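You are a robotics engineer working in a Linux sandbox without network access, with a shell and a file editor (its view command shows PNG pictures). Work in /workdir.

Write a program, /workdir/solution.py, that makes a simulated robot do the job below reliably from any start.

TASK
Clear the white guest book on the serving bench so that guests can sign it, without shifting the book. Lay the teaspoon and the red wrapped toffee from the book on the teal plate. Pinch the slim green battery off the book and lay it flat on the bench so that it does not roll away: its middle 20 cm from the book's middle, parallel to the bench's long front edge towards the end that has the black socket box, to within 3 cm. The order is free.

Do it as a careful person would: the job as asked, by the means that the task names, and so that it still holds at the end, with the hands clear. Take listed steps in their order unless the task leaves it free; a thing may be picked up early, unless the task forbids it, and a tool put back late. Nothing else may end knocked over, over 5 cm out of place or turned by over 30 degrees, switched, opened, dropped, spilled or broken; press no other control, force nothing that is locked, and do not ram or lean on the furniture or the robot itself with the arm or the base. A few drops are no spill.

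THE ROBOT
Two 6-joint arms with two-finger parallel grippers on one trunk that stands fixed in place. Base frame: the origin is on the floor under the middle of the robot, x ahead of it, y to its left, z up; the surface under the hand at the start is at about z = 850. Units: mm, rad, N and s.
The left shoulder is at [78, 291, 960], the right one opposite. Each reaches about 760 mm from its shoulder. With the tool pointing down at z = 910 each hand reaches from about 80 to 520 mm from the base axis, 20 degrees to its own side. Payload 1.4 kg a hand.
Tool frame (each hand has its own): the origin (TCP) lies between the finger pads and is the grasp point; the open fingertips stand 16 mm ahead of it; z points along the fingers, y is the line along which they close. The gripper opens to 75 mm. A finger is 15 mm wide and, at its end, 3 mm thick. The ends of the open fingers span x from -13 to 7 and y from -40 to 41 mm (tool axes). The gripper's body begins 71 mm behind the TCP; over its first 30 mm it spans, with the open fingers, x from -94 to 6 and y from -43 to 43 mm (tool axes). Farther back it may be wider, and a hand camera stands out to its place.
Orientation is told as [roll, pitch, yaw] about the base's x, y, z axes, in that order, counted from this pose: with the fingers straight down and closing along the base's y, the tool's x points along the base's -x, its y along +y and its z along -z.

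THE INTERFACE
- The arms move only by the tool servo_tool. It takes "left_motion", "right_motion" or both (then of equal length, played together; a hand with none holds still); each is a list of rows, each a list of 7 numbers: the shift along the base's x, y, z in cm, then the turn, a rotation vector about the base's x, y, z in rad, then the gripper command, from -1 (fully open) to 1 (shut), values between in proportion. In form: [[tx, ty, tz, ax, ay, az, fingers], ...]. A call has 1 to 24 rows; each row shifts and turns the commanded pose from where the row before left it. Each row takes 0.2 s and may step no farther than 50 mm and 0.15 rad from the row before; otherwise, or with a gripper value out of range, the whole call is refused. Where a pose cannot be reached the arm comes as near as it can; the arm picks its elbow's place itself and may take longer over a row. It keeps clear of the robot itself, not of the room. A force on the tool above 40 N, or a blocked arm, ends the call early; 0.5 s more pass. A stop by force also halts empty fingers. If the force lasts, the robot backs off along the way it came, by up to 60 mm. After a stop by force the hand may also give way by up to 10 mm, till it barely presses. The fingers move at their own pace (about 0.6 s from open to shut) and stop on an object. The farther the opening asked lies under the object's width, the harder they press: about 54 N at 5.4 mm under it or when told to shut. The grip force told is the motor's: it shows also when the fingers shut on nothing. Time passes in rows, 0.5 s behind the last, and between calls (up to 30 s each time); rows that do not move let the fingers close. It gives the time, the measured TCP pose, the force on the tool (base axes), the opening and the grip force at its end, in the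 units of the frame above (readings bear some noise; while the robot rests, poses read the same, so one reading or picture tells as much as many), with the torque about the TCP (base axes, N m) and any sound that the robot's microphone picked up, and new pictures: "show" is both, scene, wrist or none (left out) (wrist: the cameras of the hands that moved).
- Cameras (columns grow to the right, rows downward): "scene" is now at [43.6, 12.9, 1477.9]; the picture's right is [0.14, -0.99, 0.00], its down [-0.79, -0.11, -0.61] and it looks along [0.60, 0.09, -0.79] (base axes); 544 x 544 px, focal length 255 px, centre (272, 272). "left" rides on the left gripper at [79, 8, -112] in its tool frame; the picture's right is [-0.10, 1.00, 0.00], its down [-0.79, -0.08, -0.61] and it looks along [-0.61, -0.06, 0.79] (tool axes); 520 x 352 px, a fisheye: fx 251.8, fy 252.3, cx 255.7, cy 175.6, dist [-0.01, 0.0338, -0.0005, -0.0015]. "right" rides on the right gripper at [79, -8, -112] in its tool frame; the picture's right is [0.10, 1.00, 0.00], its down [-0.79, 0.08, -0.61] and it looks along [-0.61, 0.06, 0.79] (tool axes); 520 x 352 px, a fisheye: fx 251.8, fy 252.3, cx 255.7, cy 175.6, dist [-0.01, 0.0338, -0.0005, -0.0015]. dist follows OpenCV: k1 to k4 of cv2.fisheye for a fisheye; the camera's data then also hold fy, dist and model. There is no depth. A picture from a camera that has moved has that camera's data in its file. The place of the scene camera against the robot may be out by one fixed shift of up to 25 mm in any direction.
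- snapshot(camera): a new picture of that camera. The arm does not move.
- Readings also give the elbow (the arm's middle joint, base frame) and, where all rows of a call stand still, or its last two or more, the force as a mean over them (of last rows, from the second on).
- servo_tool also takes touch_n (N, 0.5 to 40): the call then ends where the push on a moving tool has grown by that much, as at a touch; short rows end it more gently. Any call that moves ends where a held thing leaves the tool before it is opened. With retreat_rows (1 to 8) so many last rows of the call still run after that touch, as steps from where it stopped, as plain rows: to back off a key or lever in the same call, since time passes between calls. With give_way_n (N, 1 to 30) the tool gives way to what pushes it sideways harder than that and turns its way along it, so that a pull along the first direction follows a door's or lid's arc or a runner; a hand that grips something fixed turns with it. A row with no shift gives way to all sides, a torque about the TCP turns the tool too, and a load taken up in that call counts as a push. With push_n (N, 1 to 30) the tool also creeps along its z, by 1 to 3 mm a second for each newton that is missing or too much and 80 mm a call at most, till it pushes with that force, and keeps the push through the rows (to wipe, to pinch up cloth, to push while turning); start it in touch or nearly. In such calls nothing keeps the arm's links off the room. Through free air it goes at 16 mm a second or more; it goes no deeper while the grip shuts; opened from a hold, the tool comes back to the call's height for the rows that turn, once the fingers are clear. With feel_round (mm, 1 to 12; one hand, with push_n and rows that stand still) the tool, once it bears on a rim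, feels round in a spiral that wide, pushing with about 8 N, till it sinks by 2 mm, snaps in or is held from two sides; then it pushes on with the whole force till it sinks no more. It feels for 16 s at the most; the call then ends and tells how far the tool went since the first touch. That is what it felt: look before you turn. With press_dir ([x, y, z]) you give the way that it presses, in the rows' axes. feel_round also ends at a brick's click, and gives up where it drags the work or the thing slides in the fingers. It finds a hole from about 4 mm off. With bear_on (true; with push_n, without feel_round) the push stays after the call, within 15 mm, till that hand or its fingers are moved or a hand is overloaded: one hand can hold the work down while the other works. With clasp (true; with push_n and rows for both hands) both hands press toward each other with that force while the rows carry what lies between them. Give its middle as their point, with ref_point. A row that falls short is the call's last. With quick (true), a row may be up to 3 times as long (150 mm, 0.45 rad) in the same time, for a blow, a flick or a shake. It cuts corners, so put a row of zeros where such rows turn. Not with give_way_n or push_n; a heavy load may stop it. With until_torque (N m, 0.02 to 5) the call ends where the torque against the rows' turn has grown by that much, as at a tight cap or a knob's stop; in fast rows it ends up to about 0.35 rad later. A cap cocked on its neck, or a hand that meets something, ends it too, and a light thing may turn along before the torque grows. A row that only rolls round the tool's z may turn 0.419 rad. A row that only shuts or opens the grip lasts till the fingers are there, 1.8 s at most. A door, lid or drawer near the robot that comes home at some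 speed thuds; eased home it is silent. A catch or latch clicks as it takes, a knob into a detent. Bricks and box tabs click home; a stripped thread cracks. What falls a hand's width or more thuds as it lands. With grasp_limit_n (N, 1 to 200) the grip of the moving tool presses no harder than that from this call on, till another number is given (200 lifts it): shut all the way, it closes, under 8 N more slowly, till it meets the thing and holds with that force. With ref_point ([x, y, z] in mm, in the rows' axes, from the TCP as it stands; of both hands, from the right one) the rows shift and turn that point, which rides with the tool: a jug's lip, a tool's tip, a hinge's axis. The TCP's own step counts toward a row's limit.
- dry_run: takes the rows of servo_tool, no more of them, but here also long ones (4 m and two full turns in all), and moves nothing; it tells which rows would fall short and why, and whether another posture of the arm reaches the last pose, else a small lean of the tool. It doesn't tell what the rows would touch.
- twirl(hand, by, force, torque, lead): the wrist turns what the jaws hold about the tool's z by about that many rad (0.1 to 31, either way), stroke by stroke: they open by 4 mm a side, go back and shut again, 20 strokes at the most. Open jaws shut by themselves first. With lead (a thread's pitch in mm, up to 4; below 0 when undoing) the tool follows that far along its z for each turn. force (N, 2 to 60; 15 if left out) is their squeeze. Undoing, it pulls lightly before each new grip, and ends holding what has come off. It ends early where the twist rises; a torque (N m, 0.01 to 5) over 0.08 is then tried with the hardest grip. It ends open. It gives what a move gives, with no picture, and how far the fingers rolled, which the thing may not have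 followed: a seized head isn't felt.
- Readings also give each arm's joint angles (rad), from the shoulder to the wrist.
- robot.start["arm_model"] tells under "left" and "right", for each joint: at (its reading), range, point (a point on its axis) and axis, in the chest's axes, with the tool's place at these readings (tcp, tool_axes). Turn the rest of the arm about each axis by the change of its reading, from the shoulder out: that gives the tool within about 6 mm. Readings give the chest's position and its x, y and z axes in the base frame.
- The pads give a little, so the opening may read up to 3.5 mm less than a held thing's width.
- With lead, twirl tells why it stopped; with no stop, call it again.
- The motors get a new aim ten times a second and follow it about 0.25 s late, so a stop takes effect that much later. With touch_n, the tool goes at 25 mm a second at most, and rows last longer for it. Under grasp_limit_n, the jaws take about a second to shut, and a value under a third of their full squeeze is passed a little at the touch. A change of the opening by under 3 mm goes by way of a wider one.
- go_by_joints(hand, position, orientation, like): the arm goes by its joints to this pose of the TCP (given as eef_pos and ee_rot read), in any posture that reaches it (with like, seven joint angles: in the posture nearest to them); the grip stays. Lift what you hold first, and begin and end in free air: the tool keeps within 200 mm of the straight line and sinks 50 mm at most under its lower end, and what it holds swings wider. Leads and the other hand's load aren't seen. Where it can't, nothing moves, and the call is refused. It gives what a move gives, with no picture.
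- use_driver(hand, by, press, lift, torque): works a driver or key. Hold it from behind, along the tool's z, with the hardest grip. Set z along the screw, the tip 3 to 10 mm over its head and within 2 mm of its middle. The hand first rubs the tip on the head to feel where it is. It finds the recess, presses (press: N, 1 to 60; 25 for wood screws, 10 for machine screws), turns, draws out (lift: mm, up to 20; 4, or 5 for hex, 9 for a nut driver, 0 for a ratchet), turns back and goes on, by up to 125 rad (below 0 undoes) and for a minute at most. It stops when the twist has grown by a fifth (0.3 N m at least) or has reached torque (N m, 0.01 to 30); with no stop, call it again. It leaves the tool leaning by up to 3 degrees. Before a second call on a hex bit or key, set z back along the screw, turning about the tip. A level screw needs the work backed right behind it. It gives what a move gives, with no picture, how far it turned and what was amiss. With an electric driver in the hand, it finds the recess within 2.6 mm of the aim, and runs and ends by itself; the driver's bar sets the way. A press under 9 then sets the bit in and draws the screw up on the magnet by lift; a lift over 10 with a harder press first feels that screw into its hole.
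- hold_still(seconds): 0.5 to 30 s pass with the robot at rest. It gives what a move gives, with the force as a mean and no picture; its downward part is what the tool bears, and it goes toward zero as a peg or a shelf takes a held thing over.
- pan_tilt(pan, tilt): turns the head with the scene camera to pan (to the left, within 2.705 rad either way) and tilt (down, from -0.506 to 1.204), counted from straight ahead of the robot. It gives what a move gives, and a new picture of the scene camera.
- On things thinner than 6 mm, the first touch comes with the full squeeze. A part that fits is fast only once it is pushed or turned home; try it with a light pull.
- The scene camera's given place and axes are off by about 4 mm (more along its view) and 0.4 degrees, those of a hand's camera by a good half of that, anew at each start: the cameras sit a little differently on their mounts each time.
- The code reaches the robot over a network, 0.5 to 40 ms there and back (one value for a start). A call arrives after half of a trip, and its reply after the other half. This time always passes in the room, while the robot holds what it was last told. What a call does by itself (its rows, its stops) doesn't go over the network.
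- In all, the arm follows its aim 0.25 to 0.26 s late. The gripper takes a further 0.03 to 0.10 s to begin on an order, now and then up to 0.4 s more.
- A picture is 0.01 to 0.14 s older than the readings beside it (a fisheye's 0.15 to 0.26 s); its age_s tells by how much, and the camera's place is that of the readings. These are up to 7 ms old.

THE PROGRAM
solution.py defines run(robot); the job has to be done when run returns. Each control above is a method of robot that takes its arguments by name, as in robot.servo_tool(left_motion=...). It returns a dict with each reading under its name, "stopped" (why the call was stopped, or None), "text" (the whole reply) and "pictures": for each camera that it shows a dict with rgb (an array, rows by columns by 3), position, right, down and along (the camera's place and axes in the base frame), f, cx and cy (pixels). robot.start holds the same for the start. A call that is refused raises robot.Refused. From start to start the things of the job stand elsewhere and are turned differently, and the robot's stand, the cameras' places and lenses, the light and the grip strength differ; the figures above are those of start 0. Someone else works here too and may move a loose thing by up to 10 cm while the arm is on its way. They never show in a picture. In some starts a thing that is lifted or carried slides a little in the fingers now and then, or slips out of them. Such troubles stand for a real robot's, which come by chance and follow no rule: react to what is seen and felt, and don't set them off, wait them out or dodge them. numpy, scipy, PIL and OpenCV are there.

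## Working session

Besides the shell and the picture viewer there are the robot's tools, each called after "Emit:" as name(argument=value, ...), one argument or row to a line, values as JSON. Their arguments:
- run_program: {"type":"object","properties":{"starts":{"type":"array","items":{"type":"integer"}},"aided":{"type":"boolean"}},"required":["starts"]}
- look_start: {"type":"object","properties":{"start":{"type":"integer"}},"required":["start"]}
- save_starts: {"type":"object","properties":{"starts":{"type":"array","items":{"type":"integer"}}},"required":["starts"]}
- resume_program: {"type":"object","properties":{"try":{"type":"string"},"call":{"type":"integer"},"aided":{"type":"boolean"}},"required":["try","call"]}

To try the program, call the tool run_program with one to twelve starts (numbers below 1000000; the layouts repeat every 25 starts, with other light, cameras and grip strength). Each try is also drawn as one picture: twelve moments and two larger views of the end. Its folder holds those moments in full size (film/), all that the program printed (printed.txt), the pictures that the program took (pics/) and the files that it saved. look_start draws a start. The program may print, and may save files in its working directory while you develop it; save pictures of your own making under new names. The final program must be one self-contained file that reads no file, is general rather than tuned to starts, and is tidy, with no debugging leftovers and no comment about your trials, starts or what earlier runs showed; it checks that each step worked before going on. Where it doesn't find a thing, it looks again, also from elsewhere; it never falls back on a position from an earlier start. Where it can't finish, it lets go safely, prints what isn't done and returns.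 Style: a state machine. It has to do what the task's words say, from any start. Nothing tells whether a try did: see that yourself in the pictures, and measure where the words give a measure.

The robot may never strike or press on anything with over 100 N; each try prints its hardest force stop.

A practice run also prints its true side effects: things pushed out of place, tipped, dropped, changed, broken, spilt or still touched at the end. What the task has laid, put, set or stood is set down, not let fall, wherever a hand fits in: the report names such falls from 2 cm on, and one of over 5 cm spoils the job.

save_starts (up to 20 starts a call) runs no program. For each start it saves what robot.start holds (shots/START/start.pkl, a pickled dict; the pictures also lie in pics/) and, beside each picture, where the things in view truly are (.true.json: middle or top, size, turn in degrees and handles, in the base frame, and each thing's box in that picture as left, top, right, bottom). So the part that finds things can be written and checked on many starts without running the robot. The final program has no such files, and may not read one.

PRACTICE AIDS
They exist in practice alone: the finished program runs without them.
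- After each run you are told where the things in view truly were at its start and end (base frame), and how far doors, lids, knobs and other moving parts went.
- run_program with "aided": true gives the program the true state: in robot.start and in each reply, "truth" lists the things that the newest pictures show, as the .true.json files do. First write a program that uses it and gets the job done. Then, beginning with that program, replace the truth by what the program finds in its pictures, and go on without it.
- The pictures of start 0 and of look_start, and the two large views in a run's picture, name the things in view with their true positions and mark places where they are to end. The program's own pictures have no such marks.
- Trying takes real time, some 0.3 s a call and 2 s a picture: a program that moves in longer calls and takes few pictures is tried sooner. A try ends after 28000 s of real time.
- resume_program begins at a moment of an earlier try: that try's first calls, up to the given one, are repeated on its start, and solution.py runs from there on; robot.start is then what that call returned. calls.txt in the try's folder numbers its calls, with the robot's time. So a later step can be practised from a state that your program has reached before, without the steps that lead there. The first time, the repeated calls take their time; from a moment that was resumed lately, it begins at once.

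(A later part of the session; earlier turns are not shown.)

```bash
cd /workdir && cat src/c_arm.py src/d_plan.py
```

```text
# ---------------------------------------------------------------- moving

class Interrupted(Exception):
    """A move was cut short, or can't be made."""


class Arm:
    """One arm. Poses are true ones, in the frame of the layout: the read pose plus its error."""

    FRICTION_LAG = np.array([3.0, 12.0, 9.0, 6.5, 5.0, 4.0]) * 1e-3
    ELBOW, LEAST_ELBOW_BEND = 2, 0.5

    def __init__(self, robot, side):
        self.robot, self.side = robot, side
        model, chest = robot.start["arm_model"][side], np.array(robot.start["chest position"])
        self.real = np.linalg.norm(model["axis"], axis=1) > 0.5
        self.model_angles, self.limits, axes, points = (
            np.array(model[key], float)[self.real] for key in ("at", "range", "axis", "point"))
        self.joint_axes, self.joint_points = axes / distance(axes, 0)[:, None], points + chest
        self.model_tcp = model["tcp"] + chest
        self.model_tool = Rotation.from_matrix(np.array(model["tool_axes"]).T).as_matrix()
        self.shoulder = self.joint_points[0, :2]
        self.reply = robot.start
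        self.error = np.zeros(6)        # true pose less read pose: a shift and a turn about the TCP
        self.error_known = False
        camera, (tcp, tool) = View(robot.start["pictures"][side]), self.read_pose
        self.mount, self.mount_axes = tool.T @ (camera.origin - tcp), tool.T @ camera.axes
        self.fitted_mounts = []
        self.lead = np.zeros(6)         # how far each joint's command is ahead of the joint
        self.opening = FULL_GAP
        self.parked = False

    def forward(self, angles):
        """The TCP, the tool's axes and the Jacobian at these joint angles."""
        turn, shift, axes, points = np.eye(3), np.zeros(3), [], []
        for axis, point, change in zip(self.joint_axes, self.joint_points, angles - self.model_angles):
            axes.append(turn @ axis)
            points.append(turn @ point + shift)
            turn = turn @ rotation(axis * change)
            shift = points[-1] - turn @ point
        tcp = turn @ self.model_tcp + shift
        return tcp, turn @ self.model_tool, np.c_[np.cross(axes, tcp - points), axes].T

    def inverse(self, tcp, tool, angles):
        """The joint angles for a read pose, starting from the given ones, or None."""
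        weights = np.repeat([1.0, 200.0], 3)
        lowest, highest = self.limits.T.copy()
        lowest[self.ELBOW] = 0.28
        for _ in range(20):
            at, axes, jacobian = self.forward(angles)
            miss = weights * np.r_[tcp - at, rotation_vector(tool @ axes.T)]
            if np.abs(miss).max() < 0.02:
                return angles
            jacobian = weights[:, None] * jacobian
            step = np.linalg.solve(jacobian.T @ jacobian + 20 * np.eye(6), jacobian.T @ miss)
            angles = np.clip(angles + step / max(1, np.abs(step).max() / 0.5), lowest, highest)
        return None

    def as_read(self, tcp, tool):
        return tcp - self.error[:3], rotation(-self.error[3:]) @ tool

    def reaches(self, tcp, tool):
        """Whether the pose can be taken with some room left in every joint."""
        angles = self.inverse(*self.as_read(tcp, tool), self.model_angles)
        return (angles is not None and angles[self.ELBOW] > self.LEAST_ELBOW_BEND
                and np.abs(angles[:, None] - self.limits).min() > 0.06)

    def reading(self, name):
        return self.reply[f"{self.side}_{name}"]

    @property
    def gap(self):
        return self.reading("finger_gap")

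    @property
    def read_pose(self):
        turn = Rotation.from_euler("xyz", self.reading("ee_rot")).as_matrix()
        return np.array(self.reading("eef_pos"), float), turn @ TOOL_DOWN

    @property
    def tcp(self):
        return self.read_pose[0] + self.error[:3]

    @property
    def tool(self):
        return rotation(self.error[3:]) @ self.read_pose[1]

    @property
    def angles(self):
        read = np.array(self.reading("joint angles"))[self.real]
        exact = self.inverse(*self.read_pose, read)
        return read if exact is None else exact

    def play(self, steps, **options):
        """Sends steps of the commanded pose (mm, rad), cut to the sizes that a call takes."""
        rows = []
        for step in np.array(steps, float):
            parts = int(max(distance(step[:3], 0) / 45, distance(step[3:], 0) / 0.14)) + 1
            row = [*(step[:3] / parts / 10), *(step[3:] / parts), 1 - 2 * self.opening / FULL_GAP]
            rows += [[float(value) for value in row]] * parts
        for first in range(0, len(rows), 24):
            self.reply = self.robot.servo_tool(**{f"{self.side}_motion": rows[first:first + 24]}, **options)
            self.parked = False
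            if self.reply["stopped"]:
                self.lead = np.zeros(6)
                raise Interrupted(self.reply["stopped"])

    def follow(self, path):
        """Leads the joints along a path, each ahead of its aim by the lag that friction gives."""
        poses = [self.forward(path[0] + self.lead)]
        for before, angles in zip(path, path[1:]):
            self.lead = np.clip(self.lead + 6 * (angles - before), -self.FRICTION_LAG, self.FRICTION_LAG)
            poses.append(self.forward(angles + self.lead))
        self.play([np.r_[b[0] - a[0], rotation_vector(b[1] @ a[1].T)] for a, b in zip(poses, poses[1:])])
        self.lead = self.lead + 0.6 * (path[-1] - self.angles)

    def move(self, tcp, tool, pace=20.0):
        """Goes straight to a pose, easing in and out, at a mean pace in mm a row."""
        start, start_tool = self.read_pose
        goal, goal_tool = self.as_read(tcp, tool)
        turn = rotation_vector(goal_tool @ start_tool.T)
        count = int(max(distance(goal, start) / pace, distance(turn, 0) / 0.07)) + 1
        path = [self.angles]
        for part in 0.5 - 0.5 * np.cos(np.pi * np.arange(1, count + 1) / count):
            angles = self.inverse(start + part * (goal - start), rotation(part * turn) @ start_tool, path[-1])
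            if angles is not None:
                path.append(angles)
        if angles is None:
            raise Interrupted("the pose is out of reach")
        self.follow(path)

    def shift(self, step, rows=1):
        """Shifts the commanded pose without turning it, which the joints follow most evenly."""
        before = self.angles
        self.play([[*(step / rows), 0, 0, 0]] * rows)
        commanded = np.linalg.solve(self.forward(before)[2], [*step, 0, 0, 0])
        self.lead = np.clip(self.lead + commanded - (self.angles - before),
                            -2 * self.FRICTION_LAG, 2 * self.FRICTION_LAG)

    def near(self, tcp, sideways):
        """Whether the hand is at a point; a little low will do, as small rises come late."""
        return distance(self.tcp[:2], tcp[:2]) < sideways and -4 < self.tcp[2] - tcp[2] < 1.8

    def creep(self, tcp):
        """Closes in on a point in small shifts, sinking only while above it. False if it is blocked."""
        behind = np.zeros(3)
        for _ in range(16):
            if self.near(tcp, 2.5):
                break
            if distance(behind, 0) > 14:
                self.shift(-behind)
                return False
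            miss, before = tcp - self.tcp, self.tcp
            step = 0.65 * miss
            step[2] = np.clip(step[2], -6 if distance(miss[:2], 0) < 3 else -2, max(miss[2] - 3, 0))
            self.shift(step)
            moved = self.tcp - before
            behind = (behind + step - moved) * (distance(moved, 0) < 4)
        return True

    def rise_to(self, z, pace=8.0):
        """Goes straight up, as far towards z as the arm reaches."""
        tcp, tool = self.tcp, self.tool
        for height in np.arange(z, tcp[2] + 3, -8.0):
            goal = at_height(tcp[:2], height)
            if self.inverse(*self.as_read(goal, tool), self.angles) is not None:
                self.move(goal, tool, pace)
                return

    def touch_down(self, tcp):
        """Sinks towards a point till the hand stops following, then takes the pressure off."""
        sunk, heights = [0.0], [self.tcp[2]]
        while heights[-1] > tcp[2] - 25 and len(heights) < 60:
            miss = tcp - self.tcp
            steer = np.clip(0.5 * miss[:2], -1.5, 1.5) * (miss[2] < -6)
            step = 3.5 if miss[2] < -9 else 2.0
            self.shift(at_height(steer, -step))
            sunk.append(sunk[-1] + step)
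            heights.append(self.tcp[2])
            behind = np.add(sunk, heights)
            pressed = behind[-1] - behind[-8:].min()
            stalled = len(heights) > 2 and heights[-3] - heights[-1] < 1
            if stalled and (heights[-1] < tcp[2] + 2.5 or pressed > 12):
                self.shift(min(pressed, behind[-1] - behind[-3] + 6) * UP)
                return True
        return False

    def set_fingers(self, opening, rows=2, **options):
        self.opening = float(np.clip(opening, 0, FULL_GAP))
        self.play(np.zeros((rows, 6)), **options)

    def park(self):
        """Lifts the hand off the bench and draws it aside, out of the head camera's view."""
        if self.parked:
            return
        self.rise_to(BOOK_Z + 75)
        tcp, outward = self.tcp, np.sign(self.shoulder[1])
        if tcp[2] < BOOK_Z + 120:
            inward = 70 * (self.shoulder - tcp[:2]) / distance(self.shoulder, tcp[:2])
            self.move(at_height(tcp[:2] + inward, BOOK_Z + 110), self.tool)
        self.opening = FULL_GAP
        self.move(np.array([290, 450 * outward, 1010.0]), tool_axes(0.2, 0.3 * outward), 26)
        self.parked, self.error_known = True, False

    def view(self):
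        """A picture from the hand at rest, with the camera's mount checked against the fingertips."""
        for _ in range(4):
            before = self.tcp
            self.play(np.zeros((1, 6)), show="wrist")
            if distance(self.tcp, before) < 1.2:
                break
        seen = (self.reply["pictures"][self.side], *self.read_pose, self.gap)
        fitted = HandView(*seen, self.mount, self.mount_axes).fitted_mount() if self.gap > 24 else None
        if fitted is not None:
            self.fitted_mounts.append(fitted)
        mount = np.median(self.fitted_mounts, axis=0) if self.fitted_mounts else self.mount
        return HandView(*seen, mount, self.mount_axes)


# ---------------------------------------------------------------- planning

PAD = np.array([0.0, 0.0, 9.5])     # the middle of what the pads cover of a low thing, in the tool
CAMERA = np.array([79.0, 0.0, -112.0])
TIP = np.array([FINGER[0, 2], 0, FINGER[0, 0]])     # the lowest corner of a leaning finger
READY_HEIGHT = 22.0
TILTS = np.radians([25, 29, 33, 37, 41, 44, 47, 50])
cheapest = itemgetter(0)


@dataclass
class Grip:
    """A way to pinch a thing: where along it, the hand's yaw against it, opening and tilt."""
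    along: float
    aside: float
    yaw: float
    opening: float
    clearance: float        # how high the fingertips stay over what the thing lies on
    tilt: float = 0.0

    def tips(self, thing):
        """The point under the pads' middle, at the height of the fingertips."""
        point = thing.point(self.along) + self.aside * heading(thing.yaw + np.pi / 2)
        return at_height(point, thing.ground(self.along) + self.clearance)

    def pose(self, thing):
        tool = tool_axes(self.tilt, thing.yaw + self.yaw)
        return self.tips(thing) - at_height((tool @ PAD)[:2], (tool @ TIP)[2]), tool


@dataclass
class Transfer:
    arm: Arm
    grip: Grip
    goal: Thing
    goal_tilt: float
    cost: float


def crowding(layout, thing, grip):
    """The cost of how near the fingers come to anything else; grazing it is the last resort."""
    tips = grip.tips(thing)
    for margin, cost in ((-3, np.inf), (-1.5, 130), (0, 90), (2, 50), (4, 20), (8, 5)):
        ahead = np.linspace(-25 - margin, 10 + margin, 19)
        aside = np.linspace(-1, 1, 41) * (grip.opening / 2 + 4 + margin)
        swept = tips[:2] + np.stack(np.meshgrid(ahead, aside), -1) @ turn2(thing.yaw + grip.yaw).T
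        underside = np.maximum(1.2 * (-5 - margin - ahead), 0.45 * np.maximum(ahead - margin, 0))
        if np.any(layout.top(swept, thing.kind) > tips[2] + underside + max(0.4 * margin, -margin)):
            return cost
    return 0


def grips(layout, thing):
    """The least crowded grip for each yaw of the hand, with its cost, the best first."""
    kind, options = thing.kind, []
    along, wide, middle, high = kind.stations.T

    def clearances(place):
        height = np.interp(place, along, middle)
        usual = min(0.55 * height, 5.5)
        return [(2 * (more - usual), more) for more in (usual, height - 3.5, height - 1.4) if more >= usual]

    for yaw in (0, np.pi):
        for slant in (0,) if kind is SPOON else (0, -0.25, 0.25):
            options.append([((place - kind.pinches[0]) ** 2 / 30 + (22 - spare) / 4 + 30 * abs(slant) + extra,
                             Grip(place, 0, yaw + slant, 2 * np.interp(place, along, wide) + spare, clearance))
                            for place in kind.pinches
                            for spare in (22, 15, 9, 6) for extra, clearance in clearances(place)])
        if kind is not SPOON:
            options.append([(15 + abs(aside) + extra,
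                             Grip(0, aside, yaw + np.pi / 2, 2 * along[-1] + 16, clearance))
                            for aside in (0, -3, 3, -6, 6) for extra, clearance in clearances(0)])
    bests = []
    for choices in options:
        best = (200, None)
        for cost, grip in sorted(choices, key=cheapest):
            if cost < best[0]:
                best = min(best, (cost + crowding(layout, thing, grip), grip), key=cheapest)
        bests.append(best)
    return sorted((best for best in bests if best[1]), key=cheapest)


def hover(tcp):
    """The point over a grip from which the hand first looks."""
    return at_height(tcp[:2], max(tcp[2] + 36, BOOK_Z + 56))


def workable(layout, arm, thing, grip):
    """Whether the arm reaches the grip and the way down to it, with its camera clear."""
    tcp, tool = grip.pose(thing)
    camera = tcp + tool @ CAMERA
    under_camera = layout.top(camera[:2] + 22 * CIRCLE[::6], thing.kind).max()
    return camera[2] - 24 > under_camera and arm.reaches(hover(tcp), tool) and arm.reaches(tcp, tool)


def elbow_room(layout, thing):
    """The least distance from a thing's middle line to that of any other."""
    def line(some):
        return some.point(np.linspace(*some.kind.stations[[0, -1], 0], 15))
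    return min([distance(line(thing)[:, None], line(other)).min()
                for other in layout.things.values() if other.kind is not thing.kind], default=np.inf)


def final_places(layout, kind, yaw):
    """Where the thing may end, lying at this yaw, with a cost each."""
    if kind is BATTERY:
        spots = layout.battery_goal() + np.vstack([[0, 0], 12 * CIRCLE[::12]])
        places = [Thing(kind, spot, yaw, BENCH_Z) for spot in spots]
        return [(distance(place.xy, spots[0]) / 4, place) for place in places
                if elbow_room(layout, place) > 22 and layout.surface(place.xy) == BENCH_Z]
    aside = heading(yaw + np.pi / 2)
    if kind is SPOON:
        middle = layout.plate + 6 * heading(yaw)
        spots = [(abs(shift) / 5, middle + shift * aside) for shift in (0, -15, 15, -30, 30)]
    else:
        spots = [(0, layout.plate + 46 * way) for way in CIRCLE[::6]] + [(2, layout.plate)]
    places = [(cost, Thing(kind, spot, yaw, PLATE_FLOOR_Z)) for cost, spot in spots]
    return [(cost + max(0, 44 - elbow_room(layout, place)) / 2, place) for cost, place in places
            if elbow_room(layout, place) > 26]


def relay_places(layout, thing, yaw):
    """Level, free places before the robot where the other hand can take the thing over."""
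    places = []
    for spot in np.mgrid[380:620:20, -120:140:20].reshape(2, -1).T.astype(float):
        place = Thing(thing.kind, spot, yaw, float(layout.surface(spot)))
        ends = place.point(thing.kind.stations[[0, -1], 0] * 0.8)
        around = np.vstack([ends, spot + 30 * CIRCLE[::6]])
        if (np.all(layout.surface(around) == place.z) and layout.behind_edge(around).min() > 30
                and elbow_room(layout, place) > 35 and distance(spot, thing.xy) > 40):
            places.append((40 + (spot[0] + abs(spot[1])) / 20, place))
    return places


def plan_goal(layout, arm, thing, grip, relay):
    """The best place and tilt to set the thing down at with this grip, with its cost, or None."""
    tilt = min(grip.tilt, max(TILTS[3], grip.tilt - 0.2)) if thing.kind is TOFFEE else grip.tilt
    target = layout.battery_goal() if thing.kind is BATTERY else layout.plate
    outward = np.arctan2(*(target - arm.shoulder)[::-1])
    square = layout.edge_yaw if thing.kind is BATTERY else outward
    options = []
    for extra, yaw in ((0, thing.yaw), (3, square - grip.yaw)):
        places = relay_places(layout, thing, yaw) if relay else final_places(layout, thing.kind, yaw)
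        twist = abs(wrap(yaw + grip.yaw - square))
        options += [(cost + extra + 6 * twist ** 2 + distance(place.xy, thing.xy) / 100, place)
                    for cost, place in places]
    for cost, place in sorted(options, key=cheapest)[:6]:
        if workable(layout, arm, place, replace(grip, tilt=tilt)):
            return place, tilt, cost
    return None


def plan_transfer(layout, arms, thing):
    """Chooses arm, grip and goal for a thing: straight to its place if possible. Or None."""
    options = grips(layout, thing)
    for relay in (False, True):
        best = None
        for arm in arms:
            outward = np.arctan2(*(thing.xy - arm.shoulder)[::-1])
            for cost, grip in options:
                twist = abs(wrap(thing.yaw + grip.yaw - outward))
                for tilt in TILTS if twist < 2.0 else ():
                    so_far = cost + 3 * twist + 25 * (tilt - TILTS[0])
                    if best and so_far > best.cost:
                        break
                    tilted = replace(grip, tilt=tilt)
                    goal = workable(layout, arm, thing, tilted) and plan_goal(layout, arm, thing, tilted, relay)
                    if goal and (not best or so_far + goal[2] < best.cost):
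                        best = Transfer(arm, tilted, goal[0], goal[1], so_far + goal[2])
        if best:
            return best
    return None
```

```bash
cd /workdir && cat src/e_job.py
```

```text
# ---------------------------------------------------------------- the job

class State(Enum):
    SURVEY = auto()
    SEARCH = auto()
    CHOOSE = auto()
    APPROACH = auto()
    STRADDLE = auto()
    BACK_OFF = auto()
    PINCH = auto()
    CARRY = auto()
    SET_DOWN = auto()
    RELEASE = auto()
    LEVEL = auto()
    RECOVER = auto()
    FINISH = auto()
    END = auto()


class Job:
    HEAD_POSES = ((0.1, 0.95), (-0.2, 0.85), (0.35, 1.05), (0.0, 0.7))
    MOST_ATTEMPTS = 8
    GRIP_FORCE = 25.0

    def __init__(self, robot):
        self.robot = robot
        self.arms = [Arm(robot, side) for side in ("left", "right")]
        self.layout = None
        self.attempts = dict.fromkeys(KINDS, 0)
        self.kind = self.transfer = None
        self.held_at = None         # the point under the held thing's middle, in the tool
        self.laid = set()           # the kinds that were last set down, not dropped
        self.phantoms = []          # things that the head showed where a hand then found none
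        self.troubles = 0

    def run(self):
        state = State.SURVEY
        while state is not State.END:
            try:
                state = getattr(self, state.name.lower())()
            except (Interrupted, self.robot.Refused) as trouble:
                print(f"{state.name.lower()}: {trouble}")
                self.troubles += 1
                state = State.END if state is State.FINISH else State.RECOVER
        left = [kind.name for kind in KINDS if not (self.layout and self.layout.in_place(kind))]
        print("Not done: " + ", ".join(left) if left else "Done: the book is clear and all things are in place.")

    @property
    def arm(self):
        return self.transfer.arm

    @property
    def thing(self):
        return self.layout.things[self.kind]

    def holding(self):
        return self.held_at is not None and self.arm.gap > self.kind.least_gap

    def done(self, kind):
        return kind in self.laid and self.layout.in_place(kind)

    def look(self, arm):
        """Takes a hand picture and corrects the hand's error and the plate's place from it."""
        view = arm.view()
        fit = locate_hand(view, self.layout, arm.error, arm.error_known)
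        if fit.sound() and distance(fit.state[:3], 0) < 45:
            arm.error, arm.error_known = fit.state[:6], True
            if fit.on_plate >= 22:
                self.layout.plate = fit.state[9:]
        view.correct(arm.error)
        return view

    def track(self, view, spot, kinds):
        """Updates the things near a spot from a hand's view. Returns the kinds that it shows."""
        layout, shown = self.layout, []
        for kind, known in list(layout.things.items()):
            if kind in kinds and distance(known.xy, spot) < 130:
                thing, score = settle_thing(view, layout, known)
                if score < (0.5 if kind is SPOON else 0.35):
                    found = find_thing(view, layout, kind, known.xy, 130 + kind.stations[-1, 0])
                    thing, score = max((thing, score), found, key=itemgetter(1))
                if score > kind.least_score:
                    layout.things[kind] = thing
                    shown.append(kind)
        return shown

    def sight(self, must_show=True):
        """Looks at the thing to be pinched and its neighbours. Returns how far it has shifted."""
        before, view = self.thing, self.look(self.arm)
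        if not self.arm.error_known:
            raise Interrupted("the book isn't where it was")
        if self.kind not in self.track(view, before.xy, KINDS) and must_show:
            self.phantoms.append(before)
            raise Interrupted(f"the {self.kind.name} isn't where it was")
        return distance(self.thing.xy, before.xy)

    def missing(self):
        return [kind for kind in KINDS if kind not in self.layout.things]

    def survey(self):
        """With both hands out of the way, maps the bench; turns the head for what is missing."""
        for arm in self.arms:
            arm.park()
        self.layout = None
        for pan, tilt in self.HEAD_POSES:
            layout = map_bench(self.robot.pan_tilt(pan=pan, tilt=tilt)["pictures"]["scene"])
            if layout is None:
                continue
            self.layout, seen = self.layout or layout, layout.things
            layout.things = {}
            for kind in set(seen) & set(self.missing()):
                thing = replace(seen[kind], xy=seen[kind].xy + self.layout.book - layout.book)
                if not any(ghost.kind is kind and distance(ghost.xy, thing.xy) < 10 for ghost in self.phantoms):
                    self.layout.things[kind] = thing
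            if not self.missing():
                return State.CHOOSE
        return State.SEARCH if self.layout else State.FINISH

    def search(self):
        """Looks from close by, with the hand cameras, for things that the head doesn't show."""
        layout = self.layout
        for spot in (layout.book, layout.plate, layout.battery_goal()):
            arm = min(self.arms, key=lambda arm: distance(arm.shoulder, spot))
            outward = np.arctan2(*(spot - arm.shoulder)[::-1])
            arm.move(at_height(spot - 40 * heading(outward), BOOK_Z + 100), tool_axes(TILTS[2], outward))
            view = self.look(arm)
            for kind in self.missing():
                thing, score = find_thing(view, layout, kind, spot, 200)
                if score > kind.least_score + 0.1:
                    layout.things[kind] = thing
            arm.park()
            if not self.missing():
                break
        return State.CHOOSE

    def choose(self):
        """Takes the first thing that is out of place and can be got at."""
        transfers = []
        for kind in KINDS:
            if kind in self.layout.things and not self.done(kind) and self.attempts[kind] < self.MOST_ATTEMPTS:
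                transfer = plan_transfer(self.layout, self.arms, self.layout.things[kind])
                if transfer:
                    transfers.append(transfer)
                    if transfer.cost < 25:
                        break
        if not transfers:
            return State.FINISH
        self.transfer = min(transfers, key=lambda transfer: transfer.cost)
        self.kind = self.transfer.goal.kind
        self.attempts[self.kind] += 1
        return State.APPROACH

    def replan(self):
        """Plans anew for the thing as it is seen now, unless the other arm would do better."""
        transfer = plan_transfer(self.layout, [self.arm], self.thing)
        if transfer is None or transfer.cost > self.transfer.cost + 30:
            transfer = plan_transfer(self.layout, self.arms, self.thing)
        if transfer is None or transfer.arm is not self.arm:
            raise Interrupted(f"the {self.kind.name} needs another plan")
        self.transfer = transfer

    def approach(self):
        """Hovers over the thing and looks, until the thing is where the hand expects it."""
        arm = self.arm
        for _ in range(4):
            tcp, tool = self.transfer.grip.pose(self.thing)
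            tcp = hover(tcp)
            if arm.parked:
                back = 60 * (arm.shoulder - tcp[:2]) / distance(arm.shoulder, tcp[:2])
                arm.move(tcp + [*back, 35], tool, 26)
            arm.opening = self.transfer.grip.opening
            arm.move(tcp, tool, 14)
            self.sight()
            self.replan()
            tcp, tool = self.transfer.grip.pose(self.thing)
            if distance(tcp[:2], arm.tcp[:2]) < 35 and distance(rotation_vector(tool @ arm.tool.T), 0) < 0.3:
                return State.STRADDLE
        raise Interrupted(f"the {self.kind.name} doesn't keep still")

    def straddle(self):
        """Lowers the open fingers round the thing, just clear of what it lies on."""
        arm, grip = self.arm, self.transfer.grip
        arm.opening = grip.opening
        tcp, tool = grip.pose(self.thing)
        arm.move(tcp + READY_HEIGHT * UP, tool, 7)
        if self.sight() > 8:
            return State.BACK_OFF
        for _ in range(3):
            tcp = grip.pose(self.thing)[0]
            if not arm.creep(tcp):
                if arm.tcp[2] > tcp[2] + 6:
                    break
                grip.clearance += arm.tcp[2] - tcp[2]
            if self.sight(must_show=False) > 8:
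                return State.BACK_OFF
            if arm.near(grip.pose(self.thing)[0], 4):
                return State.PINCH
        raise Interrupted(f"the fingers don't get round the {self.kind.name}")

    def back_off(self):
        """Rises clear of a thing that has shifted, to come at it again."""
        self.arm.rise_to(hover(self.arm.tcp)[2])
        if self.attempts[self.kind] >= self.MOST_ATTEMPTS:
            raise Interrupted(f"the {self.kind.name} doesn't keep still")
        self.attempts[self.kind] += 1
        self.replan()
        return State.APPROACH

    def pinch(self):
        """Centres the fingers, so that closing doesn't push the thing, and shuts them."""
        arm, grip = self.arm, self.transfer.grip
        for _ in range(12):
            thing, line = self.thing, arm.tool[:, 1]
            off_centre = (at_height(thing.point(grip.along), thing.ground(grip.along) + 7) - arm.tcp) @ line
            too_high = arm.tcp[2] - grip.pose(thing)[0][2]
            if abs(off_centre) < self.kind.leeway and too_high < 2.2:
                break
            arm.shift(np.clip(off_centre, -1, 1) * line - np.clip(too_high - 1, 0, 1.5) * UP)
            self.sight(must_show=False)
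        before = arm.tcp
        self.held_at = arm.tool.T @ (at_height(thing.xy, thing.ground(self.kind.feet).min()) - before)
        self.laid.discard(self.kind)
        arm.set_fingers(0, 6, grasp_limit_n=self.GRIP_FORCE)
        self.held_at -= arm.tool.T @ (arm.tcp - before) / 2
        if not self.holding():
            raise Interrupted(f"the fingers missed the {self.kind.name}")
        return State.CARRY

    def goal_pose(self, lift):
        goal = self.transfer.goal
        tool = tool_axes(self.transfer.goal_tilt, goal.yaw + self.transfer.grip.yaw)
        return at_height(goal.xy, goal.z + lift) - tool @ self.held_at, tool

    def carry(self):
        """Carries the thing just clear of what is on the way, and checks that the goal holds."""
        arm, layout, transfer = self.arm, self.layout, self.transfer
        for _ in range(3):
            goal, start = transfer.goal, arm.tcp + arm.tool @ self.held_at
            way = np.linspace(start[:2], goal.xy, 30)[:, None, None]
            reach = self.kind.stations[-1, 0] + 15
            swept = way + np.multiply.outer(np.linspace(0, reach, 8), CIRCLE[::4])
            clear_z = layout.top(swept, self.kind).max() + 14
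            arm.rise_to(arm.tcp[2] + clear_z - start[2], 5)
            arm.move(*self.goal_pose(clear_z - goal.z), 13)
            if not self.holding():
                raise Interrupted(f"the {self.kind.name} has slipped out")
            plate = layout.plate
            self.track(self.look(arm), goal.xy, set(KINDS) - {self.kind})
            if goal.z == PLATE_FLOOR_Z:
                goal.xy = goal.xy + layout.plate - plate
            if elbow_room(layout, goal) < 21 or layout.surface(goal.xy) != goal.z:
                plan = plan_goal(layout, arm, goal, transfer.grip, False) \
                    or plan_goal(layout, arm, goal, transfer.grip, True)
                if plan is None:
                    break
                transfer.goal, transfer.goal_tilt, _ = plan
            if distance(self.goal_pose(0)[0][:2], arm.tcp[:2]) < 20:
                return State.SET_DOWN
        raise Interrupted(f"the place for the {self.kind.name} isn't free")

    def set_down(self):
        self.arm.move(*self.goal_pose(17), 6)
        if not self.arm.touch_down(self.goal_pose(0)[0]):
            raise Interrupted(f"nothing bears the {self.kind.name}")
        self.layout.things[self.kind] = self.transfer.goal
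        return State.RELEASE

    def release(self):
        """Opens a little while easing off, lets the thing come to rest between the fingers, and rises."""
        arm = self.arm
        self.held_at = None
        self.laid.add(self.kind)
        width = arm.gap
        for spare, rows in ((5, 6), (14, 3)):
            arm.opening = min(width + spare, FULL_GAP)
            arm.shift(3 * UP, rows)
        arm.rise_to(arm.tcp[2] + 25, 4)
        plate_done = self.kind is not BATTERY and self.done(SPOON) and self.done(TOFFEE)
        return State.LEVEL if plate_done else State.SURVEY

    def level(self):
        """Presses the spoon's handle lightly, since a spoon can come to rest rolled on its bowl."""
        arm, tool = self.arm, self.arm.tool
        if SPOON in self.track(self.look(arm), self.layout.plate, [SPOON]):
            spoon, foot = self.layout.things[SPOON], SPOON.feet[0]
            tcp = at_height(spoon.point(foot), spoon.ground(foot) + 1.5) - tool @ TIP
            arm.opening = 3
            arm.move(tcp + 25 * UP, tool, 8)
            self.look(arm)
            arm.touch_down(tcp)
            arm.rise_to(arm.tcp[2] + 25, 4)
        return State.SURVEY

    def recover(self):
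        """Lets go safely of whatever is held, and starts again from a fresh look."""
        if self.troubles > 14:
            return State.FINISH
        if self.transfer and self.arm.opening == 0:
            if self.holding():
                under = self.arm.tcp + self.arm.tool @ self.held_at
                self.arm.touch_down(self.arm.tcp + (self.layout.surface(under[:2]) - under[2]) * UP)
                return State.RELEASE
            self.held_at = None
            self.arm.set_fingers(self.transfer.grip.opening, 3)
        return State.SURVEY

    def finish(self):
        for arm in self.arms:
            arm.park()
        return State.END


def run(robot):
    Job(robot).run()
```

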